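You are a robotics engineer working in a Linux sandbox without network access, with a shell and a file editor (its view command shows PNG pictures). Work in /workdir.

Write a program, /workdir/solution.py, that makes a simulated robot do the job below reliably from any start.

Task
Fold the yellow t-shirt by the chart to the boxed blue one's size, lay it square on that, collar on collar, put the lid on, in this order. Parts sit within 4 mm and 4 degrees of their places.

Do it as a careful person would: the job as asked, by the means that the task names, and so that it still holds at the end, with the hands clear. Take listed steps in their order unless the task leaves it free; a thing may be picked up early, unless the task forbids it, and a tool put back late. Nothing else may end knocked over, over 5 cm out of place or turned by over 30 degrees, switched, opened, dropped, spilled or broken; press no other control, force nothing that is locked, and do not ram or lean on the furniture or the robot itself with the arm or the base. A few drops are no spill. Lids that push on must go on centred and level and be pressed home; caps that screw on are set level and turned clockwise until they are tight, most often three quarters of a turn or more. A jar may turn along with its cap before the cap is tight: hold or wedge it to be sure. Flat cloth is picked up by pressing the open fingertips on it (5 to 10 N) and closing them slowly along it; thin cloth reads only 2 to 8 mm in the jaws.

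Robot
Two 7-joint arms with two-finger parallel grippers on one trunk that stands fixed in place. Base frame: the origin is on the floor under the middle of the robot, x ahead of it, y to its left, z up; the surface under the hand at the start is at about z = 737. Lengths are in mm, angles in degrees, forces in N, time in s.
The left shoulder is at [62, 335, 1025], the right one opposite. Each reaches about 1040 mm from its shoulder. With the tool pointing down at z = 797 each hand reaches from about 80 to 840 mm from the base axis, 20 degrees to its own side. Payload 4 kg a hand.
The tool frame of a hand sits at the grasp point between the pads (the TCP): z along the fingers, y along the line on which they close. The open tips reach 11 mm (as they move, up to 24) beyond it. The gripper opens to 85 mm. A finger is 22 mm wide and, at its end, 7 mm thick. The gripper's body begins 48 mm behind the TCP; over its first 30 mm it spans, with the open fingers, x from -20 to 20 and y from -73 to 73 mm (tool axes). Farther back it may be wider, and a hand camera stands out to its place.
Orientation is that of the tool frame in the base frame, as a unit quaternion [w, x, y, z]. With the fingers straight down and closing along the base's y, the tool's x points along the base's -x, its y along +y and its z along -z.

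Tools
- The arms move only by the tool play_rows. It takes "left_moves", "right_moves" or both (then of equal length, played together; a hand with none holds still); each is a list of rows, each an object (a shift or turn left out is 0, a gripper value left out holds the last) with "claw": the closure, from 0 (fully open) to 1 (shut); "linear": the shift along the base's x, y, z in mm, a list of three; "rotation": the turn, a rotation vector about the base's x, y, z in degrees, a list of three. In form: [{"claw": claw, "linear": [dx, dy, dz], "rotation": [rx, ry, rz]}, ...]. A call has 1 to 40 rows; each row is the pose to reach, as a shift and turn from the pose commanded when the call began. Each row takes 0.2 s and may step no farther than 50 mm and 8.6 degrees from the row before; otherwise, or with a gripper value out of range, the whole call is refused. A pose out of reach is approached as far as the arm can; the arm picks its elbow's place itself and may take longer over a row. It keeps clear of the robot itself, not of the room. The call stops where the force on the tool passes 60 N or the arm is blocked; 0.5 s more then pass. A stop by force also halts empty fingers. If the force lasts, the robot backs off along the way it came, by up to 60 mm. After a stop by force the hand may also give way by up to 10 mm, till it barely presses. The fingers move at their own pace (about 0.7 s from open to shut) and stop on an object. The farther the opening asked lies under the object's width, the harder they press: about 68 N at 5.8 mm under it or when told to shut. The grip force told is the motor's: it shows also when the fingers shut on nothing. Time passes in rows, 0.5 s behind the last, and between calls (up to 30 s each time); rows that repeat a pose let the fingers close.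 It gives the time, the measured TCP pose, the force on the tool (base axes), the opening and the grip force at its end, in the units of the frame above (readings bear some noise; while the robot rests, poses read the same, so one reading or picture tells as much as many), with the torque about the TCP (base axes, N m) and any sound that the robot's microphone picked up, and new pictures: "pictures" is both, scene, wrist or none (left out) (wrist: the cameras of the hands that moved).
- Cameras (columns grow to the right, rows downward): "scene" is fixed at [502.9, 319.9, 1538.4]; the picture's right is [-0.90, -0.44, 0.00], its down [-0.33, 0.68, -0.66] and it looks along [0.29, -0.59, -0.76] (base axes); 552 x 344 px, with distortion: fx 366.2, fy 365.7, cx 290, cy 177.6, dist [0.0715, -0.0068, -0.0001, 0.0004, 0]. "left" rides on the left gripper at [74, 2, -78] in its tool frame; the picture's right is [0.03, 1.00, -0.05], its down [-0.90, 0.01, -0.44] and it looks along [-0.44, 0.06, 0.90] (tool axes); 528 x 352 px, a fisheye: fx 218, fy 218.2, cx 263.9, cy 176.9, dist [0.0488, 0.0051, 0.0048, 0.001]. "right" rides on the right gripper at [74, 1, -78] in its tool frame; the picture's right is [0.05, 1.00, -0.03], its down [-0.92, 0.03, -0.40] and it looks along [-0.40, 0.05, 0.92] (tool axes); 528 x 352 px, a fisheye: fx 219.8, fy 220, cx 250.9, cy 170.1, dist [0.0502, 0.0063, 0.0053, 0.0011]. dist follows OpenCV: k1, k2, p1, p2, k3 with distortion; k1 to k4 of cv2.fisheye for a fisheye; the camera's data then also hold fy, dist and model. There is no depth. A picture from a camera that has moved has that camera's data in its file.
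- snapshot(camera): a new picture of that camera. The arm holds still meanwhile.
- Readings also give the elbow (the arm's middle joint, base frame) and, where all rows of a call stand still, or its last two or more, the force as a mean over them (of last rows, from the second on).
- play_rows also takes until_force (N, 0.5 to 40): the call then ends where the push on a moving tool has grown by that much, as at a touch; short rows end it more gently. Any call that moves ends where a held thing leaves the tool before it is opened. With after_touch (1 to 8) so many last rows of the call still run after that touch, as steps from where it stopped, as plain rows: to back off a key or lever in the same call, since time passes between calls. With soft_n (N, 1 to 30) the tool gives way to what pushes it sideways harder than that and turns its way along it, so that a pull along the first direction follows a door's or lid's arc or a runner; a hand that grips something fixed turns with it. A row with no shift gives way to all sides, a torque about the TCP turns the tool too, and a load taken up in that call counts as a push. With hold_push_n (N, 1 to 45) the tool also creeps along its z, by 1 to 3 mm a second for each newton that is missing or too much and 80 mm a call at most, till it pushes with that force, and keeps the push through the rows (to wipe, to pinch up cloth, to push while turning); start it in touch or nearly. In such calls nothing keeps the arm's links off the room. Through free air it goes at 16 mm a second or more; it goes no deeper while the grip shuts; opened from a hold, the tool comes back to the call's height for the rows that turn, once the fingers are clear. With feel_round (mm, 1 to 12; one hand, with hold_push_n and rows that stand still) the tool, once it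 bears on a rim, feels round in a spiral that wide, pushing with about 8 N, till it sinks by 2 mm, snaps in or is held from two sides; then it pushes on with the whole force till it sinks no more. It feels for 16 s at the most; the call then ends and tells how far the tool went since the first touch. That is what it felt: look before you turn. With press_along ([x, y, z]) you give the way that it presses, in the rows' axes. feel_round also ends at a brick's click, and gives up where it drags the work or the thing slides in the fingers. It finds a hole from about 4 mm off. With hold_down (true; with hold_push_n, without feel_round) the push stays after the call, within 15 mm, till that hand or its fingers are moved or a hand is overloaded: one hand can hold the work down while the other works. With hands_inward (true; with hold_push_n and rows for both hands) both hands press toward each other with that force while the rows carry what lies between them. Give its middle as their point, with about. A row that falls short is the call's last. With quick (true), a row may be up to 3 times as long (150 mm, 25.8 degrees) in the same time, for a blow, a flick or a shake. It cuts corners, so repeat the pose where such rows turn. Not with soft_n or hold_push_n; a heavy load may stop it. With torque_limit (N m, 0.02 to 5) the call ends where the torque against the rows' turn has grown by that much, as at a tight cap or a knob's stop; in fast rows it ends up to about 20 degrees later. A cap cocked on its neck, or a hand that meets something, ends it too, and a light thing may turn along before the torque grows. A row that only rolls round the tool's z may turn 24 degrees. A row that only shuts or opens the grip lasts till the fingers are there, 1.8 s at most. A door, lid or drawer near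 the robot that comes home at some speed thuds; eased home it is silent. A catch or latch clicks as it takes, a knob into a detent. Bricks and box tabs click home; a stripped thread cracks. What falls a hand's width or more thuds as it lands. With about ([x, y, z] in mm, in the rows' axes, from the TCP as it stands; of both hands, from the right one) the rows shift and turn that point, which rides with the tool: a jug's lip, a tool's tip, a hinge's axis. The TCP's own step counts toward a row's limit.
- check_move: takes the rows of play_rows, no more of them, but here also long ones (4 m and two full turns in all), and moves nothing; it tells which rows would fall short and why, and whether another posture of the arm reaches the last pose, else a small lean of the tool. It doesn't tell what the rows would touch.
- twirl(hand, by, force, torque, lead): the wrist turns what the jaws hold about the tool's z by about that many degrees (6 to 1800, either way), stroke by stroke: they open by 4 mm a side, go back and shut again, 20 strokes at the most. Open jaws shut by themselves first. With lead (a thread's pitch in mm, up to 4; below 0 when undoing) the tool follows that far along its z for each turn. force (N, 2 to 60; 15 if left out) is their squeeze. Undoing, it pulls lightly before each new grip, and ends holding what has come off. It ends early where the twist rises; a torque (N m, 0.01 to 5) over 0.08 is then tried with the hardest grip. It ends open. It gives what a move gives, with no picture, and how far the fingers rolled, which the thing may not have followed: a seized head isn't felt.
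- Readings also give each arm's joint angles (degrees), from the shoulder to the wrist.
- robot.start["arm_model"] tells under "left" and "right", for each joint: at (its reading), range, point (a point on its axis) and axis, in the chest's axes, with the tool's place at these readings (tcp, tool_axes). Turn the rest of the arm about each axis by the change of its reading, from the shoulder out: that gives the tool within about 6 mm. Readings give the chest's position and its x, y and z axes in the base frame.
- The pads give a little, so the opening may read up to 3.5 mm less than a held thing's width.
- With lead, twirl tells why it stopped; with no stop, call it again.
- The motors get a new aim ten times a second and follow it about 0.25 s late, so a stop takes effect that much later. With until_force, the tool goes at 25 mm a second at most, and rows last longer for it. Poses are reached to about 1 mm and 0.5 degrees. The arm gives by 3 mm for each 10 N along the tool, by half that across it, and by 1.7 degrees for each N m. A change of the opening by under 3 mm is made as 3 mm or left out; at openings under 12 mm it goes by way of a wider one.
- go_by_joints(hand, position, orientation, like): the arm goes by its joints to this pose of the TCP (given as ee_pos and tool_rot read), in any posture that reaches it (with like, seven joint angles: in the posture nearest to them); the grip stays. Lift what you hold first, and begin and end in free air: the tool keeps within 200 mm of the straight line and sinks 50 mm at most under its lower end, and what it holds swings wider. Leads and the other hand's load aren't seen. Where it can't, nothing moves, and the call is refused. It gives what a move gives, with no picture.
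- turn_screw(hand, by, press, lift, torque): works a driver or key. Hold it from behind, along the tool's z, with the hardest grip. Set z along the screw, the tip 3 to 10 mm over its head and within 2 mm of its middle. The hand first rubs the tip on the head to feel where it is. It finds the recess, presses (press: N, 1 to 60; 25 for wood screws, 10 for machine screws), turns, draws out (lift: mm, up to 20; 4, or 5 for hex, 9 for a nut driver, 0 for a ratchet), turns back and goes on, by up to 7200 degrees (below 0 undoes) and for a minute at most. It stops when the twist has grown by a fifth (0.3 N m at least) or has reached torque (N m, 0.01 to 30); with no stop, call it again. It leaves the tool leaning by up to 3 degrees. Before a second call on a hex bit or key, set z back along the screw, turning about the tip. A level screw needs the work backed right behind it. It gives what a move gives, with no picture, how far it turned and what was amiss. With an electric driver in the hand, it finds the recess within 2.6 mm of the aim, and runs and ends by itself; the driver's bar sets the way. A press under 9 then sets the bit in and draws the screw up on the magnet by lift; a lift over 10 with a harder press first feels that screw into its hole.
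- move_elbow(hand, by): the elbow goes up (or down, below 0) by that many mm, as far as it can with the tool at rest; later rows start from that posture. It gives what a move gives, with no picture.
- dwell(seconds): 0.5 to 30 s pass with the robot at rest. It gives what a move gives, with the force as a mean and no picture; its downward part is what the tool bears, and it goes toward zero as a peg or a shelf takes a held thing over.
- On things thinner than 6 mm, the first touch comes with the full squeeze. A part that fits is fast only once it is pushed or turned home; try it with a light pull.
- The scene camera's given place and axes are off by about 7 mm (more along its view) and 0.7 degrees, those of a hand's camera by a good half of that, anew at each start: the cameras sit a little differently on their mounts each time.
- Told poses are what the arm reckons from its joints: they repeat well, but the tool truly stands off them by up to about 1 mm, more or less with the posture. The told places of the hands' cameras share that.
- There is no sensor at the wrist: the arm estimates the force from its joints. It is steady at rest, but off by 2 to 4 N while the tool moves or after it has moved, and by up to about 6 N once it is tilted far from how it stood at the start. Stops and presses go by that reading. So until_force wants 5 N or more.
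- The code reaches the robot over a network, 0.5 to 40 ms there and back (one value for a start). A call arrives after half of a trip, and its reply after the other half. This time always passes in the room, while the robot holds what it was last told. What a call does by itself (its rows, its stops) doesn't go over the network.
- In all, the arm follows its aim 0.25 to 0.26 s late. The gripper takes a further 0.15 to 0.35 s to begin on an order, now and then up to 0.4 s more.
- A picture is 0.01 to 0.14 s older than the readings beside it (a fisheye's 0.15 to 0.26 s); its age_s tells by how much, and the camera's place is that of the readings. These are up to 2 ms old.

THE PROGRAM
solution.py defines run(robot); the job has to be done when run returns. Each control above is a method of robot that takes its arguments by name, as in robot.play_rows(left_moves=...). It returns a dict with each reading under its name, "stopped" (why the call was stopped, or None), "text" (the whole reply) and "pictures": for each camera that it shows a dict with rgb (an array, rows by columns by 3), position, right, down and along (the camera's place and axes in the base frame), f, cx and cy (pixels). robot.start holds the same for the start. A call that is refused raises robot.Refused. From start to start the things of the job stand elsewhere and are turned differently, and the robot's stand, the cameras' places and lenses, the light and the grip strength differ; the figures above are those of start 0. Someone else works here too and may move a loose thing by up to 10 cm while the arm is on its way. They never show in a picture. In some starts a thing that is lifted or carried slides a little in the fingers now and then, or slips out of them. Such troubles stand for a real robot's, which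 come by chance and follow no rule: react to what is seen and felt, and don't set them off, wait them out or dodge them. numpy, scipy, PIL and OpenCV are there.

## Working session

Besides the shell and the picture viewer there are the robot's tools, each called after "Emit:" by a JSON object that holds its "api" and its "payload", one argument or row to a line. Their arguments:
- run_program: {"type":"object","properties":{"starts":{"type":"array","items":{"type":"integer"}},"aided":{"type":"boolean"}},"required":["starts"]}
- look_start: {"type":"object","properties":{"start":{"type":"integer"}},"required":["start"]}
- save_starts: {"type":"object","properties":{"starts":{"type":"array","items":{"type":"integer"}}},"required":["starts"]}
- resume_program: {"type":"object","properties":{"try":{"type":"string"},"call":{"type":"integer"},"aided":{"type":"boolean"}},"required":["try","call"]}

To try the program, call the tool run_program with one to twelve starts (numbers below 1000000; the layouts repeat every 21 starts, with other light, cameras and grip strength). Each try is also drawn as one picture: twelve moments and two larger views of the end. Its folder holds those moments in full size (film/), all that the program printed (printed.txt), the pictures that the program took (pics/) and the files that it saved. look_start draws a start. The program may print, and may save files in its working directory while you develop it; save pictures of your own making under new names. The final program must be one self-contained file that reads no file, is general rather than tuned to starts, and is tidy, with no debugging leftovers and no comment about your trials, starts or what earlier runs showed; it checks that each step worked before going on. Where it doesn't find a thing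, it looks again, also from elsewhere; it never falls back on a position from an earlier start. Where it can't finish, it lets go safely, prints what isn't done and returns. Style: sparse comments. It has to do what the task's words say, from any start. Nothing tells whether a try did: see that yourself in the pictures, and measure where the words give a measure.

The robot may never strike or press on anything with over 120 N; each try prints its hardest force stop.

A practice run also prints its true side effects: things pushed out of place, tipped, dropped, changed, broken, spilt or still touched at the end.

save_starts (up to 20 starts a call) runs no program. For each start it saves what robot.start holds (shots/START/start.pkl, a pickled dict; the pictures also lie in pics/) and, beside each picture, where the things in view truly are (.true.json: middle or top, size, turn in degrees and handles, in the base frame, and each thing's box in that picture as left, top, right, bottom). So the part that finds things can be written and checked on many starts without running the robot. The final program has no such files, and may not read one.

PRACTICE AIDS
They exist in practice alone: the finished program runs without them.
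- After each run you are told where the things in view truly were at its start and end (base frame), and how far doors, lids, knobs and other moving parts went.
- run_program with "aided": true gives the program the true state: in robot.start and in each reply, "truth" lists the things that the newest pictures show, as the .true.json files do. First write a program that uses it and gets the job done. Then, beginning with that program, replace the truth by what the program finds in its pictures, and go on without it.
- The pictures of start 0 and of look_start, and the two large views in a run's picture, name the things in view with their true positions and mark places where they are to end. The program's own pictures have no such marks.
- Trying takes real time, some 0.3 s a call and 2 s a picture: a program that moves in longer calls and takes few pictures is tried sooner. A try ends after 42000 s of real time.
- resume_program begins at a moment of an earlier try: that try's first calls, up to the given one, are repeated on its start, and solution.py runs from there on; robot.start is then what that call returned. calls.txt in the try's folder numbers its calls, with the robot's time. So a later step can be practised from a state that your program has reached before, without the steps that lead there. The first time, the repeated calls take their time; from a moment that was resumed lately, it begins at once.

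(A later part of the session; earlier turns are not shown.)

```bash
cd /workdir/src && ls -la && cat mk.sh && wc -l a_base.py b_see.py c_job.py && cat a_base.py
```

```text
total 172
drwxr-xr-x  3 agent agent  4096 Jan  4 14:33 .
drwxr-xr-x 10 agent agent  4096 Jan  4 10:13 ..
-rw-r--r--  1 agent agent 13505 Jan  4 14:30 a_base.py
-rw-r--r--  1 agent agent 14949 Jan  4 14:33 b_see.py
-rw-r--r--  1 agent agent 28891 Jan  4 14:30 c_job.py
-rw-r--r--  1 agent agent 57345 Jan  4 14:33 core.py
-rw-r--r--  1 agent agent  3280 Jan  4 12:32 dbg.py
-rw-r--r--  1 agent agent   376 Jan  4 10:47 ed.py
-rwxr-xr-x  1 agent agent   215 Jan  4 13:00 mk.sh
drwxr-xr-x  2 agent agent  4096 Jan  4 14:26 old
-rw-r--r--  1 agent agent  1282 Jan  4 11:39 res.py
-rw-r--r--  1 agent agent  1010 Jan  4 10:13 t1.py
-rw-r--r--  1 agent agent    72 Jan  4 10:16 t2.py
-rw-r--r--  1 agent agent  1609 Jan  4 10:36 t3.py
-rw-r--r--  1 agent agent  1601 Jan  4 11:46 t4.py
-rw-r--r--  1 agent agent    73 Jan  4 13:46 t5.py
#!/bin/bash
cd /workdir/src; cat a_base.py b_see.py c_job.py > core.py
if [ $# = 0 ]; then grep -v '^ *log(' core.py > ../solution.py; else cat core.py "$@" > ../solution.py; fi
python3 -m py_compile ../solution.py
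  311 a_base.py
  299 b_see.py
  524 c_job.py
 1134 total
"""Fold the yellow t-shirt, lay it on the blue one in the gift box and put the lid on."""
from itertools import product
from typing import NamedTuple

import cv2
import numpy as np
from scipy import ndimage
from scipy.optimize import least_squares
from scipy.spatial import cKDTree
from scipy.spatial.transform import Rotation as Rot

UP = np.array([0.0, 0.0, 1.0])
SIDE = {"left": 1, "right": -1}
OTHER = {"left": "right", "right": "left"}
SHOULDER = {hand: np.array([60.0, 330.0 * s, 1025.0]) for hand, s in SIDE.items()}
UPPER_ARM, FOREARM, WRIST_TO_TIP = 421.0, 314.0, 334.0
WRIST_NEAREST, WRIST_REACH = 290.0, 712.0
ROUGH_TABLE_Z = 737.0
PILE_HEIGHT, RIM_HEIGHT, LID_HEIGHT = 26.0, 41.0, 75.0
BOX_INSIDE = np.array([201.0, 177.0])
OVERHANG = 48.0
LAY_SHIFT = 4.0
LID_LIFT = 98.0
PULL_STEPS = 5
STEER_STEP = PULL_STEPS + 7


class Trouble(Exception):
    """A step that could not be done."""


# ---------------------------------------------------------------- geometry

def unit(v):
    return np.asarray(v, float) / np.linalg.norm(v)


def heading(yaw):
    return np.array([np.cos(np.radians(yaw)), np.sin(np.radians(yaw)), 0.0])


def azimuth(v):
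    return np.degrees(np.arctan2(v[1], v[0]))


def wrap(angle, period=360.0):
    return (angle + period / 2) % period - period / 2


def at(p, z):
    return np.array([p[0], p[1], z], float)


class Frame:
    """A place on a level plane, with u along its yaw and v to the left of that."""

    def __init__(self, origin, yaw=0.0):
        self.origin, self.yaw = np.array(origin, float), float(yaw)
        self.u, self.v = heading(yaw), heading(yaw + 90)

    def __call__(self, u=0.0, v=0.0, height=0.0):
        return self.origin + np.multiply.outer(u, self.u) + np.multiply.outer(v, self.v) + height * UP

    def local(self, p):
        return np.stack([(p - self.origin) @ self.u, (p - self.origin) @ self.v], -1)

    def moved(self, u=0.0, v=0.0, turn=0.0, height=0.0):
        return Frame(self(u, v, height), self.yaw + turn)

    def near(self, other, shift, turn=180):
        return np.linalg.norm(self.local(other.origin)) < shift and abs(wrap(self.yaw - other.yaw, 180)) < turn


def tool(yaw, pitch=0.0, roll=0.0):
    """Fingers down, camera toward yaw; pitch swings the tips toward yaw, roll toward yaw + 90."""
    angles = np.stack(np.broadcast_arrays(yaw, roll, -pitch), -1)
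    return Rot.from_euler("ZXY", angles, degrees=True) * Rot.from_euler("x", 180, degrees=True)


def tip_reach(opening):
    return np.sqrt(57.0 ** 2 - (opening / 2 - 6) ** 2) - 32.7


def tips_at(p, R, opening=0.0):
    """TCP pose that puts the middle of the fingertips at p."""
    return p - R.apply([0, 0, tip_reach(opening)]), R


def tips_of(p, R):
    return p + R.apply([0, 0, tip_reach(0)])


def wrist_of(p, R):
    return tips_of(p, R) - R.apply([0, 0, WRIST_TO_TIP])


def tips_on(p, R, opening=0.0):
    """TCP pose that puts the fingertips over p with their lowest edge at its height."""
    x, y, _ = R.as_matrix().T
    return tips_at(p + (11 * abs(x[2]) + (opening / 2 + 7) * abs(y[2])) * UP, R, opening)


def fold_path(grip, way, radius, pull, lift, landing):
    """Points that draw grip back by pull, carry it over a crease that lies radius along way, and slide on."""
    angle = np.linspace(0, np.pi, 11)
    along = np.r_[np.linspace(0, -pull, PULL_STEPS, endpoint=False), radius * (1 - np.cos(angle)) - pull]
    height = np.r_[0, [lift] * (PULL_STEPS - 1), np.linspace(lift, landing, 11) + 0.73 * radius * np.sin(angle)]
    points = grip + np.outer(along, way) + np.outer(height, UP)
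    return np.vstack([points, points[-1] + 35 * way])


# ---------------------------------------------------------------- arms

def arm_balls(hand, tip, R):
    """For each fingertip pose: balls that cover the arm, and how far the elbow and the wrist are strained."""
    x, _, z = R.as_matrix().transpose(2, 0, 1)
    wrist = tip - WRIST_TO_TIP * z
    span = np.linalg.norm(wrist - SHOULDER[hand], axis=1, keepdims=True)
    line = (wrist - SHOULDER[hand]) / span
    along = np.minimum((span ** 2 + UPPER_ARM ** 2 - FOREARM ** 2) / (2 * span), UPPER_ARM - 1)
    up = UP - line * line[:, 2:]
    up /= np.linalg.norm(up, axis=1, keepdims=True)
    elbow = SHOULDER[hand] + along * line + np.sqrt(UPPER_ARM ** 2 - along ** 2) * up
    parts = ((20, 0, 20), (100, 0, 48), (160, -12, 52), (220, 0, 46), (280, 0, 48), (102, 78, 28), (225, 60, 42))
    balls = [(tip - back * z + out * x, radius) for back, out, radius in parts]
    balls += [(wrist + s * (elbow - wrist), 52) for s in np.linspace(0, 1, 6)]
    bend = np.degrees((np.cross(z, wrist - elbow) * np.cross(line, up)).sum(1) / FOREARM)
    strain = np.hypot((span - span.clip(WRIST_NEAREST, WRIST_REACH))[:, 0] / 6, (18 - bend).clip(0) / 14)
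    return np.stack([c for c, _ in balls], 1), np.array([r for _, r in balls]), strain


def easy_pitch(hand, points, yaw, wish=0):
    """The pitch near wish with which the fingertips reach the points and 50 mm over them, and its cost."""
    pitches = np.arange(-20, 50)
    R = tool(yaw, pitches)
    strain = np.max([arm_balls(hand, p + rise * UP, R)[2] for p in points for rise in (0, 50)], 0)
    cost = np.hypot(strain, (pitches - wish) / 40)
    return pitches[cost.argmin()], cost.min()


def leaning(hand, tip, yaw, roll):
    """Pose with the fingertips at tip, as near to that roll as the arm comfortably gets."""
    rolls = np.arange(-30, 50)
    cost = np.hypot(arm_balls(hand, tip, tool(yaw, 0, rolls))[2], (rolls - roll) / 10)
    return tips_at(tip, tool(yaw, 0, rolls[cost.argmin()]))


def way_in(hand):
    """Offsets by which a hand comes down on its work, from its own side."""
    return np.array([(-30, 70 * SIDE[hand], 120), (0, 0, 60)], float)


class Track(NamedTuple):
    """Fingertip points, with the wished (pitch, roll) at evenly spread nodes and how many degrees each may give."""
    points: np.ndarray
    yaw: float
    tilts: list
    give: list

    def rotations(self, x):
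        nodes = np.array(self.tilts) + np.array(self.give) * x.reshape(-1, 2)
        places = np.linspace(0, len(nodes) - 1, len(self.points))
        return tool(self.yaw, *(np.interp(places, range(len(nodes)), tilt) for tilt in nodes.T))


def plan_tracks(tracks, margin):
    """The cost and the poses of hand -> Track, tilted so as to stay in reach with the arms that far apart."""
    sizes = [2 * len(tracks[hand].tilts) for hand in SIDE]

    def rotations(x):
        return {hand: tracks[hand].rotations(part) for hand, part in zip(SIDE, np.split(x, sizes[:1]))}

    def error(x):
        arms = []
        for hand, R in rotations(x).items():
            points = tracks[hand].points
            tips = np.vstack([points[0] + way_in(hand), points, points[-1] + 50 * UP])
            arms.append(arm_balls(hand, tips, R[np.r_[0, 0, :len(points), -1]]))
        (left, radii, strain_left), (right, _, strain_right) = arms
        gaps = np.linalg.norm(left[:, :, None] - right[:, None], axis=-1) - radii[:, None] - radii
        changes = [np.diff(part.reshape(-1, 2), axis=0).ravel() for part in np.split(x, sizes[:1])]
        return np.concatenate([x, *changes, strain_left, strain_right, (margin - gaps.min((1, 2))).clip(0) / 15])

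    guesses = [np.repeat(pitch, sizes) * np.resize([1, 0], sum(sizes)) for pitch in ((0, 0), (0.4, 1.1), (1.1, 0.4))]
    best = min((least_squares(error, x, ftol=1e-3, max_nfev=30) for x in guesses), key=lambda fit: fit.cost)
    return best.cost, {hand: list(map(tips_on, tracks[hand].points, R)) for hand, R in rotations(best.x).items()}


def forward(model, joints):
    R, t, points = np.eye(3), np.zeros(3), []
    for angle, zero, point, axis in zip(joints, model["at"], model["point"], model["axis"]):
        points.append(R @ point + t)
        turn = cv2.Rodrigues(np.radians(angle - zero) * np.array(axis))[0]
        R, t = R @ turn, t + R @ (point - turn @ point)
    return R @ model["tcp"] + t, R @ np.array(model["tool_axes"]).T, points


class Arms:
    """Moves the hands through absolute poses and keeps the latest readings."""

    def __init__(self, robot):
        self.robot, self.now = robot, dict(robot.start)
        self.aim = {hand: self.pose(hand) for hand in SIDE}
        self.shut = {hand: False for hand in SIDE}
        self.camera_error = {hand: np.zeros(3) for hand in SIDE}

    def call(self, name, **args):
        reply = getattr(self.robot, name)(**args)
        self.now.update(reply)
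        return reply

    def pose(self, hand):
        return np.array(self.now[hand + "_ee_pos"], float), Rot.from_quat(np.roll(self.now[hand + "_tool_rot"], -1))

    def opening(self, hand):
        return self.now[hand + "_opening"]

    def holds(self, hand):
        return self.shut[hand] and self.opening(hand) > 0.1

    def move(self, paths, step=45.0, **options):
        """paths: hand -> [(position, rotation[, opening])], played together; None keeps the value before.

        Returns why the move stopped early, or None."""
        rows, turn_step = {hand: [self.aim[hand]] for hand in paths}, min(step / 4, 8)
        for k in range(max(map(len, paths.values()))):
            legs = {}
            for hand, path in paths.items():
                (p0, R0), (p, R, *grip) = rows[hand][-1][:2], path[min(k, len(path) - 1)]
                shift = np.zeros(3) if p is None else p - p0
                turn = np.zeros(3) if R is None else (R * R0.inv()).as_rotvec(degrees=True)
                legs[hand] = p0, R0, shift, turn, grip
                if grip:
                    self.shut[hand] = grip == [0]
            count = max(max(np.linalg.norm(leg[2]) / step, np.linalg.norm(leg[3]) / turn_step) for leg in legs.values())
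            for s in np.linspace(0, 1, int(count) + 2)[1:]:
                for hand, (p0, R0, shift, turn, grip) in legs.items():
                    rows[hand].append((p0 + s * shift, Rot.from_rotvec(s * turn, degrees=True) * R0, *grip))
        stopped = None
        for first in range(0, max(map(len, rows.values())) - 1, 40):
            parts = {hand: rows[hand][first:first + 41] for hand in paths}
            moves = {hand + "_moves": [self.row(part[0], *pose) for pose in part[1:]] for hand, part in parts.items()}
            stopped = self.call("play_rows", **moves, **options)["stopped"]
            self.aim.update({hand: part[-1][:2] for hand, part in parts.items()})
            if not stopped and any(np.linalg.norm(self.pose(hand)[0] - self.aim[hand][0]) > 12 for hand in paths):
                stopped = "a hand fell short"
            if stopped:
                self.aim.update({hand: self.pose(hand) for hand in paths})
                break
        return stopped

    def go(self, paths, step=45.0):
        stopped = self.move(paths, step)
        if stopped:
            raise Trouble(stopped)

    def can_follow(self, paths):
        moves = {hand + "_moves": [self.row(self.aim[hand], *pose) for pose in path] for hand, path in paths.items()}
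        return "fall short" not in self.robot.check_move(**moves)["text"]

    @staticmethod
    def row(start, p, R, opening=None):
        row = {"linear": (p - start[0]).tolist(), "rotation": (R * start[1].inv()).as_rotvec(degrees=True).tolist()}
        if opening is not None:
            row["claw"] = float(np.clip(1 - opening / 85, 0, 1))
        return row

    def swing(self, hand, p, yaw):
        """Path to p with the camera toward yaw, turning the way that unwinds the wrist."""
        p0, R0 = self.aim[hand]
        wound = azimuth(p0 - SHOULDER[hand]) - SIDE[hand] * self.now[hand + "_joint angles"][6]
        yaw0 = wound + wrap(azimuth(R0.apply([0, 1, 0])) + 90 - wound)
        return [(p0 + s * (p - p0), tool(yaw0 + s * (yaw - yaw0))) for s in (1 / 3, 2 / 3, 1)]

    def is_twisted(self, hand):
        joints = self.now[hand + "_joint angles"]
        return joints[5] < 0 or abs(joints[4]) > 100

    def go_elbow_up(self, hand, p, R):
        model, chest = self.robot.start["arm_model"][hand], np.array(self.now["chest position"])
        line = unit(wrist_of(p, R) - SHOULDER[hand])
        normal = Rot.from_rotvec(-SIDE[hand] * np.radians(10) * line).apply(unit(np.cross(UP, line)))

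        def error(joints):
            tcp, axes, points = forward(model, joints)
            return np.r_[tcp + chest - p, 100 * (axes - R.as_matrix()).ravel(), 0.3 * (points[3] - points[1]) @ normal]

        bounds = [-175, -126, -175, 2, -175, 0, -270], [175, 126, 175, 145, 175, 117, 270]
        fits = [least_squares(error, [-SIDE[hand] * azimuth(line), 45, 0, 80, 0, 60, roll], bounds=bounds, max_nfev=60)
                for roll in (-90, 90)]
        like = wrap(min(fits, key=lambda fit: fit.cost).x)
        try:
            self.call("go_by_joints", hand=hand, position=p.tolist(), orientation=np.roll(R.as_quat(), 1).tolist(),
                      like=like.tolist())
            self.aim[hand] = self.pose(hand)
        except self.robot.Refused:
            self.move({hand: [(p, R)]})

    def pictures(self, *cameras):
        self.call("dwell", seconds=0.5)
        return [self.picture(camera, self.call("snapshot", camera=camera)) for camera in cameras]

    def picture(self, camera, reply):
        data = reply["pictures"][camera]
        if camera not in SIDE:
            return Picture(data)
        p, R = self.pose(camera)
        position = data["position"] - R.apply(self.camera_error[camera])
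        return Picture({**data, "position": position}, (p, R, self.opening(camera)))
```

```bash
cd /workdir/src && cat b_see.py
```

```text
# ---------------------------------------------------------------- pictures

class Picture:
    """A camera's picture and data; `clear` marks the pixels that its own gripper does not hide."""

    def __init__(self, data, gripper=None):
        self.data, self.rgb = data, np.asarray(data["rgb"], np.float32)
        self.position = np.array(data["position"], float)
        self.axes = np.array([data["right"], data["down"], data["along"]], float)
        self.clear = np.ones(self.rgb.shape[:2], np.uint8)
        if gripper:
            self.hide(*gripper)
            rows, columns = np.indices(self.clear.shape)
            off_axis = np.hypot(rows - data["cy"], columns - data["cx"]) / self.clear.shape[1]
            # The dark grey gripper sets the white balance.
            grey = self.rgb[ndimage.binary_erosion(self.clear == 0, iterations=6) & (off_axis < 0.39)]
            grey = grey[grey.sum(1) <= np.median(grey.sum(1))].mean(0) + 6
            self.rgb = self.rgb * (grey.mean() / grey)
            self.clear[off_axis > 0.48] = 0

    def hide(self, p, R, opening):
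        gap = opening / 2
        blocks = ((13, gap - 4, gap + 10, -24, tip_reach(opening)), (18, gap - 4, gap + 24, -42, -24),
                  (22, 0, 70, -70, -50))
        for half_x, y0, y1, z0, z1 in blocks:
            block = np.mgrid[-half_x:half_x:4j, y0:y1:4j, z0:z1:4j].reshape(3, -1).T
            for side in (1, -1):
                outline = cv2.convexHull(self.project(p + R.apply(block * (1, side, 1))).astype(np.int32))
                cv2.fillConvexPoly(self.clear, outline, 0)

    def project(self, points):
        x, y, z = np.moveaxis((points - self.position) @ self.axes.T, -1, 0)
        k = self.data["dist"]
        if self.data["model"] == "fisheye":
            r = np.hypot(x, y) + 1e-9
            angle = np.arctan2(r, z)
            scale = angle * np.polyval([*k[::-1], 1], angle ** 2) / r
            x, y = x * scale, y * scale
        else:
            x, y = x / np.maximum(z, 1), y / np.maximum(z, 1)
            r2 = np.minimum(x * x + y * y, 4)
            scale = 1 + r2 * (k[0] + r2 * (k[1] + r2 * k[4]))
            x, y = (x * scale + 2 * k[2] * x * y + k[3] * (r2 + 2 * x * x),
                    y * scale + 2 * k[3] * x * y + k[2] * (r2 + 2 * y * y))
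        return np.stack([self.data["f"] * x + self.data["cx"], self.data["fy"] * y + self.data["cy"]], -1)


class Colours:
    """What a picture shows at a 2D array of points, as log colour ratios."""

    def __init__(self, picture, points):
        pixels = np.clip(picture.project(points), -9, 9999).astype(np.float32)
        self.rgb = cv2.remap(picture.rgb, pixels, None, cv2.INTER_LINEAR)
        r, g, b = np.moveaxis(np.log(self.rgb + 10), -1, 0)
        self.light, self.blueness, self.pinkness = g, b - r, (np.minimum(r, b + 0.1) - g).clip(0)
        self.yellow = (np.minimum(r, g) - b > 0.3) & (r - g < 0.45) & (self.rgb[..., 1] > 35)
        self.pink = (self.pinkness > 0.15) & (self.rgb[..., 0] > 50)
        self.seen = (cv2.remap(picture.clear, pixels, None, cv2.INTER_NEAREST) > 0) | self.yellow | self.pink


class TopView(Colours):
    """A picture redrawn as seen from above on a frame's plane; rows go along u, columns along v."""

    def __init__(self, picture, frame, radius, res):
        self.picture, self.frame, self.res = picture, frame, res
        steps = np.arange(-(radius // res), radius // res + 1) * res
        self.u, self.v = np.meshgrid(steps, steps, indexing="ij")
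        self.points = frame(self.u, self.v)
        super().__init__(picture, self.points)

    def depth(self, mask):
        return ndimage.distance_transform_edt(mask) * self.res

    def blob(self, mask):
        """The largest patch of the mask, without holes."""
        labels, count = ndimage.label(ndimage.binary_opening(ndimage.binary_closing(mask, iterations=2), iterations=2))
        if not count:
            return labels > 0
        return ndimage.binary_fill_holes(labels == 1 + np.bincount(labels.ravel())[1:].argmax())

    def match(self, image, shape, yaws):
        """Where the pattern shape(u, v) best fits the image."""
        best = -np.inf, None
        for yaw in yaws:
            kernel = shape(*np.moveaxis(Frame(self.frame.origin, yaw).local(self.points), -1, 0)).astype(np.float32)
            margin = min(min(i.min(), len(kernel) - 1 - i.max()) for i in np.nonzero(kernel))
            kernel = kernel[margin:len(kernel) - margin, margin:len(kernel) - margin] / kernel[kernel > 0].sum()
            score = cv2.filter2D(image.astype(np.float32), -1, kernel, borderType=cv2.BORDER_CONSTANT)
            if score.max() > best[0]:
                best = score.max(), Frame(self.points.reshape(-1, 3)[score.argmax()], yaw)
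        return best[1]


# Half of a flat t-shirt's outline, from the middle of the hem: hem corner, armpit, cuff, cuff, collar.
HALF_SHIRT = np.array([(0, 136), (209, 136), (192, 174), (268, 219), (361, 46)], float)
SHIRT = np.vstack([HALF_SHIRT, (350, 0), HALF_SHIRT[::-1] * (1, -1)])
# Points of that outline, and how far the cloth may fall short of each. A small tuck opens when its side is folded.
SHIRT_MARKS = np.array([(0, 136, 35), (70, 136, 11), (245, 205, 11), (361, 46, 11)], float)
SHIRT_MIDDLE = 180.0


def along_outline(corners, step=2.0):
    sides = zip(corners, np.roll(corners, -1, 0))
    return np.vstack([np.linspace(a, b, int(np.linalg.norm(b - a) / step) + 1, endpoint=False) for a, b in sides])


def inside(corners, u, v):
    result = np.zeros(np.shape(u), bool)
    for (u0, v0), (u1, v1) in zip(corners, np.roll(corners, -1, 0)):
        if v0 != v1:
            result ^= ((v0 > v) != (v1 > v)) & (u < u0 + (v - v0) * (u1 - u0) / (v1 - v0))
    return result


class Cloth:
    """The yellow cloth as one picture shows it."""

    def __init__(self, picture, frame, radius=380):
        self.picture = picture
        self.view = view = TopView(picture, frame, radius, 2.0)
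        self.mask = view.blob(view.yellow)
        self.area = self.mask.sum() * view.res ** 2
        border = self.mask & ~ndimage.binary_erosion(self.mask)
        in_sight = border & ndimage.binary_erosion(view.seen, iterations=2)
        self.whole = in_sight.sum() > 0.9 * border.sum()
        self.points, self.outline = view.points[self.mask], view.points[in_sight]

    def gap(self, points):
        """How far each point lies from the cloth."""
        return cKDTree(self.points[:, :2]).query(points[..., :2])[0]

    def room(self, points):
        """How far each point lies from the box and the lid."""
        pink = self.view.points[ndimage.binary_opening(self.view.pink)]
        return np.minimum(cKDTree(pink[:, :2]).query(points[..., :2])[0], 300)

    def has_moved(self, picture):
        points = Cloth(picture, self.view.frame).points
        rays = picture.position - points
        gaps = self.gap(np.array([points + height * rays / rays[:, 2:] for height in range(-10, 51, 10)]))
        return (gaps.min(0) > 12).sum() > 200

    def stray(self, points):
        """The small shift that takes the outline onto the points; none if they do not fit it."""
        if len(points) < 40:
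            return np.zeros(3)
        shifts = np.mgrid[-30:31:1.5, -30:31:1.5, :1].reshape(3, -1).T
        misfit = cKDTree(self.outline[:, :2]).query((points - shifts[:, None])[..., :2])[0].clip(0, 6).mean(1)
        log("stray", len(points), misfit.min())
        return shifts[misfit.argmin()] * (misfit.min() < 3)

    def fit_shirt(self, expected=None):
        """The frame at the hem's middle and the scale of the flat shirt that fits most of the outline."""
        guesses = [expected] if expected else []
        view = TopView(self.picture, self.view.frame, 420, 7.0)
        evidence = view.yellow - 0.2 * view.seen
        for first in range(-80, 80, 20):
            middle = view.match(evidence, lambda u, v: inside(SHIRT, u + SHIRT_MIDDLE, v), range(first, first + 20, 5))
            guesses.append(middle.moved(-SHIRT_MIDDLE))
        model, outline = cKDTree(along_outline(SHIRT, 1.0)), self.outline[::3]

        def error(x, guess):
            return np.r_[model.query(guess.moved(*x[:3]).local(outline) / (1 + x[3] / 100))[0], [x[3] / 3] * 20]

        fits = []
        for guess in guesses:
            x = np.zeros(4)
            for spread in (12, 6, 3):
                fit = least_squares(error, x, args=(guess,), loss="arctan", f_scale=spread, x_scale=10, max_nfev=30)
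                x = fit.x
            fits.append((fit.cost - len(outline) * (guess is expected), guess.moved(*x[:3]), 1 + x[3] / 100))
        return min(fits, key=lambda fit: fit[0])[1:]

    def fit_rectangle(self):
        return fit_rectangle(self.outline, self.view.frame.yaw)


def beyond(frame, size, points):
    """How far each point lies outside a rectangle."""
    return (np.abs(frame.local(points)) - np.asarray(size) / 2).max(-1)


def fit_rectangle(outline, yaw):
    """The frame, turned near yaw, and the length and width of the rectangle that fits an outline."""
    centre, _, angle = cv2.minAreaRect(outline[:, :2].astype(np.float32))
    guess = Frame(at(centre, outline[0, 2]), yaw + wrap(angle - yaw, 90))
    x = np.r_[0, 0, 0, np.ptp(guess.local(outline), axis=0) - 6]
    x = least_squares(lambda x: beyond(guess.moved(*x[:3]), x[3:], outline), x, loss="cauchy", f_scale=4).x
    return guess.moved(*x[:3]), x[3:] + 2


def fit_edges(picture, frame, size, spots):
    """Fit the four lines of a rectangle's sides to where pink first begins on the way outward.

    Returns the frame, the size and the share of the spots along the sides that agree."""
    spots, size = np.r_[-spots, spots], np.array(size, float)
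    for reach in (18, 6, 4):
        across = np.arange(-reach - 4, reach + 4.1, 0.5)
        rows, offsets = [], []
        for k in range(4):
            side, half = frame.moved(turn=90 * k), size[k % 2] / 2
            strips = [Colours(picture, side(*np.meshgrid(half + across, spots + d))) for d in (-3, -1, 1, 3)]
            pinkness = np.mean([strip.pinkness for strip in strips], 0)
            step = ndimage.gaussian_filter1d(pinkness, 2.5, axis=1, order=1)[:, 8:-8]
            for spot, line, seen in zip(spots, step, strips[1].seen):
                i = np.argmax(line > max(0.35 * line.max(), 0.005))
                i += line[i:i + 15].argmax()
                if line[i] > 0.005 and seen[i + 2:i + 15].all():
                    rows.append([*heading(90 * k)[:2], -np.radians(spot), (1 - k % 2) / 2, k % 2 / 2])
                    offsets.append(across[i + 8])
        if len(rows) < len(spots):
            return frame, size, 0.0
        rows = np.array(rows)
        fit = least_squares(lambda x: np.r_[rows @ x - offsets, x / 100], np.zeros(5), loss="soft_l1", f_scale=0.5)
        frame, size = frame.moved(*fit.x[:3]), size + fit.x[3:]
    return frame, size, (np.abs(fit.fun[:-5]) < 1.5).sum() / (4 * len(spots))


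def search(view, evidence, shape):
    """The rough frame of a pattern that is symmetric in u and v."""
    coarse = TopView(view.picture, view.frame, 480, 6.0)
    evidence = cv2.resize(evidence.astype(np.float32), coarse.u.shape, interpolation=cv2.INTER_AREA)
    return coarse.match(evidence, lambda u, v: shape(np.abs(u), np.abs(v)), range(-90, 90, 4))


def lengthwise(frame, size, yaw):
    """The frame turned along the longer side, the way nearer to yaw."""
    return Frame(frame.origin, yaw + wrap(frame.yaw + 90 * np.argmax(size) - yaw, 180))


def find_box(picture, frame):
    """The frame of the box's rim, or None."""
    def rim(u, v):
        out = np.maximum(u - 103, v - 91)
        return (1 - (out / 11) ** 2).clip(0) - 0.2 * (out < -15)

    view = TopView(picture, frame, 482, 2.0)
    ridge = ndimage.white_tophat(ndimage.gaussian_filter(view.pinkness, 0.7), 7) * (view.rgb[..., 0] > 40)
    fits = []
    for scale in (1, 0.92, 1.08):
        guess = search(view, ((ridge - 0.04) / 0.08).clip(0, 1), lambda u, v: rim(u / scale, v / scale))
        fits.append(fit_edges(picture, guess, scale * BOX_INSIDE, np.arange(16, 73, 8)))
    box, size, support = max(fits, key=lambda fit: max(fit[2], 0.8))
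    if support > 0.55 and np.abs(np.sort(size)[::-1] / BOX_INSIDE - 1).max() < 0.16:
        return lengthwise(box, size, frame.yaw)
    return None


def fit_ribbon(picture, guess):
    """The frame of the ribbon's cross, or None, and the ribbon's width."""
    cross, widths, support = fit_edges(picture, guess, (16, 16), np.arange(40, 89, 6))
    return cross if support > 0.4 and np.abs(widths - 16).max() < 6 else None, widths.mean()


def find_lid(picture, frame):
    """The frame of the ribbon's cross on the lid, or None."""
    def top(u, v):
        out, ribbon = np.maximum(u - 110, v - 98), np.minimum(u, v) < 8
        return (out < 0) * (1 - 5.0 * ribbon)

    view = TopView(picture, frame, 482, 2.0)
    lid, _ = fit_ribbon(picture, search(view, view.pink, top))
    if not lid:
        return None
    strip = np.meshgrid(np.arange(30.0, 150), (-60, -40, -20, 20, 40, 60))
    runs = [np.cumprod(Colours(picture, lid.moved(turn=90 * k)(*strip)).pink.mean(0) > 0.4).sum() for k in range(4)]
    return lengthwise(lid, np.minimum(runs[:2], runs[2:]), frame.yaw)


def find_pile(picture, box):
    """The blue shirt's frame, with u toward its collar, and its size; None if the box shows none."""
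    view = TopView(picture, box.moved(height=PILE_HEIGHT - RIM_HEIGHT - 5), 120, 1.5)
    within = beyond(view.frame, (204, 180), view.points) < 0
    blueness = ndimage.gaussian_filter(view.blueness, 1)
    paper, blue = np.percentile(blueness[within], (12, 65))
    if blue - paper < 0.12:
        return None
    mask = view.blob(within & (blueness > (paper + blue) / 2))
    pile, size = fit_rectangle(view.points[mask & ~ndimage.binary_erosion(mask)], box.yaw)
    u, v = np.moveaxis(pile.local(view.points), -1, 0)
    seams = ndimage.black_tophat(ndimage.gaussian_filter(view.light, 1), 15)
    far, near = (seams[(view.depth(mask) > 12) & (np.abs(v) < 45) & (s * u > 30)].mean() for s in (1, -1))
    return pile.moved(turn=180 * (near > 1.3 * far)), size


def find_edge(picture, frame):
    """A frame on the table's near edge, with u onto the table; looked for on the robot's side of the given frame."""
    best = 0.0, None
    across, along = np.meshgrid(np.arange(-220.0, 60), np.arange(-300.0, 301, 4))
    for turn in np.arange(-14, 14.1, 0.5):
        colours = Colours(picture, frame.moved(turn=turn)(across, along))
        bare = ndimage.binary_erosion(colours.seen & ~colours.yellow & ~colours.pink, np.ones((3, 17)))
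        step = ndimage.gaussian_filter1d(colours.blueness, 2, axis=1, order=1)
        score = (np.tanh(step / 0.04) * bare).sum(0) / (bare.sum(0) + 30)
        if score.max() > best[0]:
            best = score.max(), frame.moved(turn=turn).moved(across[0, score.argmax()])
    return best[1] if best[0] > 0.15 else None
```

```bash
cd /workdir/src && sed -n 1,330p c_job.py
```

```text
# ---------------------------------------------------------------- the job

class Job:
    def __init__(self, robot):
        self.arms = arms = Arms(robot)
        self.first = {camera: arms.picture(camera, robot.start) for camera in robot.start["pictures"]}
        self.table, self.scale = ROUGH_TABLE_Z, 1.0
        self.shirt = self.packet = self.edge = self.box = self.lid = None
        self.pile_in_box = self.pile_size = self.lid_grip = self.ribbon = None
        picture, (p, R) = self.first["right"], arms.pose("right")
        eye, along = R.inv().apply([picture.position - p, picture.axes[2]])
        top = np.arctan2(along[0], along[2]) + 0.96 * picture.data["cy"] / picture.data["fy"]
        tips = np.arctan2(11 - eye[0], 11 - eye[2])
        self.window = eye, np.degrees(top + tips) / 2, (top - tips) / 2

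    # ------------------------------------------------------------ getting about

    def rest(self, hand):
        return np.array([430, 370 * SIDE[hand], self.table + 260]), tool(0)

    def withdraw(self):
        paths = {}
        for hand, (p, _) in self.arms.aim.items():
            if p[2] < self.table + 170:
                home = unit(at(SHOULDER[hand] - p, 0))
                paths[hand] = [(at(p + 15 * home, max(p[2], self.table + 110)), None),
                               (at(p + 50 * home + (0, 50 * SIDE[hand], 0), self.table + 190), None)]
        if paths:
            self.arms.move(paths)

    def travel(self, pose=None):
        """Take the empty right hand high over the table to that pose or to rest, and the left one to rest."""
        self.withdraw()
        paths = {"left": [(*self.rest("left"), 85)], "right": [(*(pose or self.rest("right")), 85)]}
        self.arms.move(paths)
        twisted = list(filter(self.arms.is_twisted, SIDE))
        for hand in twisted:
            self.arms.go_elbow_up(hand, *self.rest(hand))
        if twisted:
            self.arms.move(paths)

    def look(self, frame, radius):
        """A picture by the right hand that shows that far round the frame's origin, from as near above as it gets."""
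        eye, middle, spread = self.window
        height = min(radius / np.tan(spread), self.table + 410 - frame.origin[2])
        for back in range(0, 500, 10):
            p = frame(height=height) + back * unit(at(SHOULDER["right"] - frame.origin, 0))
            pitch, roll = -np.degrees(np.arctan(frame.local(p) / height))
            R = tool(frame.yaw, pitch - middle, roll)
            p = p - R.apply(eye)
            if np.linalg.norm(wrist_of(p, R) - SHOULDER["right"]) < WRIST_REACH - 10:
                break
        self.travel((p, R))
        return self.arms.pictures("right")[0]

    def choose(self, options):
        """hand -> poses for the easiest of the options, each hand -> Track, that both arms can follow."""
        plans = []
        for margin in (50, 70, 35):
            plans.append(sorted((plan_tracks(tracks, margin) for tracks in options), key=lambda plan: plan[0]))
            for cost, poses in plans[-1][:2]:
                whole = {hand: [(path[0][0] + offset, path[0][1]) for offset in way_in(hand)] + path
                         for hand, path in poses.items()}
                log("plan", margin, cost, {h: [tilt_of(path[i][1]) for i in (0, len(path) // 3, 2 * len(path) // 3, -1)] for h, path in poses.items()})
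                if cost < plans[-1][0][0] + 10 and self.arms.can_follow(whole):
                    return poses
        return plans[0][0][1]

    def come_down(self, cloth, poses, opening):
        """Set the hands on the cloth, unless it no longer lies as it was seen."""
        stopped = self.arms.move({hand: [(p + offset, R, opening) for offset in way_in(hand)]
                                  for hand, (p, R) in poses.items()})
        if stopped or any(cloth.has_moved(picture) for picture in self.arms.pictures(*poses)):
            return False
        self.arms.move({hand: [pose] for hand, pose in poses.items()}, until_force=25)
        return all(self.arms.pose(hand)[0][2] < p[2] + 12 for hand, (p, _) in poses.items())

    def level(self, frame, height):
        return Frame(at(frame.origin, self.table + height), frame.yaw)

    # ------------------------------------------------------------ finding things

    def spot_yellow(self, pictures):
        views = [TopView(picture, Frame([650, -100, self.table]), 750, 10.0) for picture in pictures]
        votes = ndimage.gaussian_filter(sum(view.yellow.astype(float) for view in views), 6)
        return [Frame(views[0].points.reshape(-1, 3)[votes.argmax()])] if votes.max() > 0.4 else []

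    def see_cloth(self, guesses, height, radius):
        """The yellow cloth, seen whole and from above."""
        for guess in guesses + [Frame([650, y, 0]) for y in (0, -300, 300)]:
            frame = self.level(guess, height)
            for tries in range(3):
                cloth = Cloth(self.look(frame, radius + 25 * tries), frame)
                if cloth.area < 10000:
                    break
                middle = Frame(cloth.points.mean(0), frame.yaw)
                if middle.near(frame, 90) and (cloth.whole or tries):
                    return cloth
                frame = middle
        raise Trouble("the yellow t-shirt is not in sight")

    def see_shirt(self):
        cloth = self.see_cloth([self.shirt.moved(SHIRT_MIDDLE + 8)], 3, 195)
        self.shirt, self.scale = cloth.fit_shirt(self.level(self.shirt, 3))
        return cloth

    def see_packet(self, height, radius):
        cloth = self.see_cloth([self.packet], height, radius)
        self.packet, size = cloth.fit_rectangle()
        return cloth, size

    def locate(self, name, finder, height, guess):
        """The frame of the box or the lid, measured from straight above it, and that picture."""
        places = [(guess, 135)] * bool(guess) + [(self.edge.moved(200, v), 200) for v in (-350, -580, -100, 150)]
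        for place, radius in places:
            frame = self.level(place, height)
            for _ in range(4):
                picture = self.look(frame, radius)
                found = finder(picture, Frame(frame.origin, self.edge.yaw))
                if not found:
                    break
                if radius == 135 and found.near(frame, 12, 4):
                    return found, picture
                frame, radius = found, 135
        raise Trouble(f"the {name} is not in sight")

    def see_box(self):
        self.box, picture = self.locate("box", find_box, RIM_HEIGHT, self.box)
        return picture

    def see_lid(self):
        self.lid, _ = self.locate("lid", find_lid, LID_HEIGHT, self.lid)

    @property
    def pile(self):
        return self.level(self.box.moved(*self.pile_in_box), PILE_HEIGHT)

    def touch_table(self, cloth):
        spots = [self.level(self.shirt, 0)(u, v) for v in (230, 290, -190) for u in (60, 130)]
        p = max(spots, key=lambda spot: min(cloth.gap(spot), cloth.room(spot) / 2, 60))
        R = tool(self.shirt.yaw, easy_pitch("left", [p], self.shirt.yaw)[0])
        tcp, _ = tips_on(p, R, 36)
        self.arms.go({"left": [(tcp + 150 * UP, R, 36), (tcp + 35 * UP, R)], "right": [self.rest("right")]})
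        if not self.arms.move({"left": [(tcp - 40 * UP, R)]}, until_force=6):
            raise Trouble("the table was not felt")
        self.table += self.arms.pose("left")[0][2] - tcp[2]

    def calibrate(self):
        """See the box with the hand turned three ways, to learn how the right camera really sits."""
        rows, places = [], []
        for turn in (-75, 0, 75):
            frame = Frame(self.box.origin, azimuth(self.box.origin - SHOULDER["right"]) + turn)
            box = find_box(self.look(frame, 140), self.box)
            if not box:
                return False
            rows += list(np.c_[self.arms.pose("right")[1].as_matrix()[:2, :2], np.eye(2)])
            places += list(box.origin[:2])
        x, misfit = np.linalg.lstsq(rows, places, rcond=None)[:2]
        log("calib", x, misfit)
        if misfit.sum() > 6 or np.hypot(*x[:2]) > 15:
            return False
        self.arms.camera_error["right"][:2] += x[:2]
        return True

    def survey(self):
        self.arms.go({hand: self.arms.swing(hand, self.rest(hand)[0], 0) for hand in SIDE})
        cloth = self.see_cloth(self.spot_yellow(self.first.values()), 3, 250)
        self.shirt, _ = cloth.fit_shirt()
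        self.touch_table(cloth)
        for u in (100, 30, 160):
            hem = self.level(self.shirt, 0)
            self.edge = self.edge or find_edge(self.look(hem.moved(u), 190), hem)
        if not self.edge:
            raise Trouble("the table's edge is not in sight")
        for _ in range(3):
            self.see_box()
            if self.calibrate():
                break
        found = find_pile(self.see_box(), self.box) or find_pile(self.look(self.box.moved(turn=40), 160), self.box)
        if not found:
            raise Trouble("the blue t-shirt is not in sight")
        pile, self.pile_size = found
        self.pile_in_box = *self.box.local(pile.origin), pile.yaw - self.box.yaw

    # ------------------------------------------------------------ laying the shirt flat

    def stroke(self, cloth, goal):
        """Pin the shirt with one hand and sweep the turned-over part out to goal with the other."""
        gap = cloth.gap(goal)
        crease = cloth.outline[np.linalg.norm(cloth.outline - goal, axis=1) < 1.2 * gap + 10]
        way = unit(goal - crease.mean(0))
        track = at(goal, self.table + 3.5) + np.outer(np.arange(-2 * gap - 15, -0.55 * gap), way)
        track = track[:max(np.cumprod(cloth.room(track) > 22).sum(), 2)]
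        places = cloth.view.points[cloth.view.depth(cloth.mask) > 35]
        apart = cKDTree(track).query(places)[0]
        behind = (goal - places) @ way / np.linalg.norm(goal - places, axis=1)
        pin = at(places[np.argmax(behind + np.minimum(apart, 130) / 200 + apart / 3000)], self.table - 1)
        # Cloth that is let go taut springs away, so the sweep ends short of the goal and backs off as it rises.
        back = track[-1] - np.outer((8, 25, 40), way) + np.outer((10, 22, 50), UP)
        sweep, options = np.vstack([np.linspace(track[0], track[-1], len(track) // 20 + 2), back]), []
        for (hand, holder), turn, pin_turn in product(OTHER.items(), (90, -90), (0, 70)):
            outward = azimuth(track[0] - SHOULDER[hand])
            yaw, pin_yaw = outward + wrap(azimuth(way) + turn - outward), self.shirt.yaw + pin_turn * SIDE[holder]
            if abs(yaw - outward) < 125:
                options.append({hand: Track(sweep, yaw, [(0, 0)] * 2, [(40, 30)] * 2),
                                holder: Track(np.tile(pin, (len(sweep), 1)), pin_yaw, [(0, 0)], [(40, 40)])})
        poses = self.choose(options)
        if self.come_down(cloth, {hand: path[0] for hand, path in poses.items()}, 0):
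            self.arms.move({hand: path[1:] for hand, path in poses.items()})

    def spread(self, sides):
        """Smooth the shirt until the given sides lie flat. Returns the cloth as it then lies."""
        marks = np.vstack([SHIRT_MARKS * (1, side, 1) for side in sides])
        for strokes in range(8):
            cloth = self.see_shirt()
            goals = self.shirt(*self.scale * marks.T[:2])
            excess = cloth.gap(goals) - marks[:, 2]
            log("gaps", cloth.gap(goals))
            if excess.max() < 2 * strokes:
                return cloth
            if excess.max() > 160:
                break
            self.stroke(cloth, goals[np.argmax(cloth.gap(goals) * (excess > 0))])
        raise Trouble("the t-shirt would not lie flat")

    # ------------------------------------------------------------ folding

    def pinch(self, cloth, grips, outward, span):
        """Pinch up cloth at hand -> (point, rotation). The inner finger stays put, so the shirt is not dragged."""
        def pose(hand, opening):
            p, R = grips[hand]
            return tips_on(at(p + outward * opening / 2, self.table - 2.5), R, opening)

        if not self.come_down(cloth, {hand: pose(hand, span) for hand in grips}, span):
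            return False
        openings = np.linspace(span, 0, 5)[1:]
        self.arms.move({hand: [(*pose(hand, o), o) for o in openings] + [(None, None)] for hand in grips})
        if all(map(self.arms.holds, grips)):
            return True
        self.release(outward)
        return False

    def release(self, way):
        """Open while sliding on, so that the trailing finger wipes the pinched edge flat."""
        paths = {}
        for hand, (p, R) in self.arms.aim.items():
            p = at(p, max(p[2], tips_on(at(p, self.table + 6), R)[0][2]))
            steps = ((3, 1), (6, 2), (12, 3), (25, 4), (46, 9), (30, 50))
            paths[hand] = [(p + along * way + height * UP, R, 30) for along, height in steps]
        self.arms.move(paths)

    def aim_at_collar(self, cloth, poses):
        """Bend the rest of the hem's path toward the collar end, which strays as the strip is drawn along."""
        pull = at(tips_of(*poses["left"][PULL_STEPS]) - tips_of(*poses["left"][0]), 0)
        crease, seen = self.level(Frame(self.packet.origin + pull, self.packet.yaw), 5), []
        for side, picture in zip(SIDE.values(), self.arms.pictures(*SIDE)):
            outline = Cloth(picture, crease, 250).outline
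            u, v = crease.local(outline).T
            seen.append(outline[(u > 95) & (side * v > -20)])
        along, aside = crease.local(crease.origin + cloth.stray(np.vstack(seen) - pull))
        log("STRAY", along, aside)
        for hand, path in poses.items():
            shift = (along - SIDE[hand] * aside / 4) * crease.u + 0.9 * aside * crease.v
            path[STEER_STEP:] = [(p + min(k / 3, 1) * shift, R) for k, (p, R) in enumerate(path[STEER_STEP:], 1)]

    def turn_over(self, cloth, options, way, span, steer=None):
        """Pinch an edge, carry it along a fold path and let it go; if a hand loses it, lay it back."""
        poses = self.choose(options)
        if not self.pinch(cloth, {hand: (tips_of(*path[0]), path[0][1]) for hand, path in poses.items()}, -way, span):
            return False
        stopped = self.arms.move({hand: path[1:STEER_STEP if steer else -1] for hand, path in poses.items()}, step=30)
        if steer and not stopped:
            steer(cloth, poses)
            stopped = self.arms.move({hand: path[STEER_STEP:-1] for hand, path in poses.items()}, step=30)
        if not stopped and all(map(self.arms.holds, SIDE)):
            self.release(way)
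            return True
        arcs = {hand: path[PULL_STEPS:-1] for hand, path in poses.items()}
        reached = np.argmin(sum(np.linalg.norm([p - self.arms.pose(hand)[0] for p, _ in arc], axis=1)
                                for hand, arc in arcs.items()))
        self.arms.move({hand: arc[reached::-1] for hand, arc in arcs.items()})
        self.release(-way)
        return False

    def fold_side(self, side, last):
        half = self.pile_size[1] / 2
        tilts, give = [(0, 0), (0, 0), (0, 16 * side), (0, 34 * side)], [(40, 0), (40, 15), (40, 30), (40, 30)]
        for tries in range(5):
            cloth = self.spread([side] if last else [side, -side])
            shirt, way = self.level(self.shirt, 0), -side * self.shirt.v
            tuck = cloth.gap(shirt(0, side * self.scale * HALF_SHIRT[0, 1]))
            sleeve, hem = self.scale * np.array([(266, 181), (max(36, 24 + tuck), 109)]) - (0, 2 * tries)
            # The first fold also draws the shirt away from the box, to make room for the second.
            room = cloth.room(shirt(sleeve[0], -side * sleeve[1]))
            pull = 0 if last or room > 80 else 92 - room
            # The hem end is folded a little narrower, as it ends up under the collar end.
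            paths = [fold_path(shirt(u, side * v), way, v - crease, pull, 5, 10 + u / 33)
                     for u, v, crease in ((*sleeve, half + 6), (*hem, half + 1))]
            far, near = (Track(path, shirt.yaw, tilts, give) for path in paths)
            if not self.turn_over(cloth, [{hand: far, other: near} for hand, other in OTHER.items()], way, 46):
                continue
            self.shirt = self.shirt.moved(v=side * pull)
            if last:
                self.packet = self.shirt.moved(SHIRT_MIDDLE)
                reach = self.see_packet(7, 200)[1][1] / 2
            else:
                outline = self.see_shirt().outline
                reach = np.percentile(side * self.shirt.local(outline)[:, 1], 90)
            log("reach", reach, half)
            if abs(reach - half) < 18:
                return
        raise Trouble("a side would not fold in neatly")

    def fold_hem(self):
        for _ in range(6):
            cloth, (length, width) = self.see_packet(7, 200)
            hem, crease = self.level(self.packet.moved(-length / 2), 0), length / 2
            if self.edge.local(hem.origin)[0] < 0:
                missing = self.scale * HALF_SHIRT[-1, 0] + 25 - self.edge.local(hem(length))[0]
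                self.slide(hem.moved(length - 50), hem.moved(length - 50 + missing))
                continue
            # Drawing the strip nearer first keeps its collar in reach.
            most = max(self.edge.local(hem(crease))[0] - 15, 95)
            grips = {hand: hem(28, side * (width / 2 - 26)) for hand, side in SIDE.items()}
            options = [{hand: Track(fold_path(grips[hand], hem.u, crease - 31, most - less, 18, 20),
                                    hem.yaw + 90 * side, [(-12, 0), (-16, 0), (-16, 0), (-16, 34 * side)],
                                    [(40, 0), (40, 40), (40, 40), (40, 30)]) for hand, side in SIDE.items()}
                       for less in (75, 40, 0)]
            if self.turn_over(cloth, options, hem.u, 40, self.aim_at_collar):
                hands = np.mean([tips_of(*pose) for pose in self.arms.aim.values()], 0)
```

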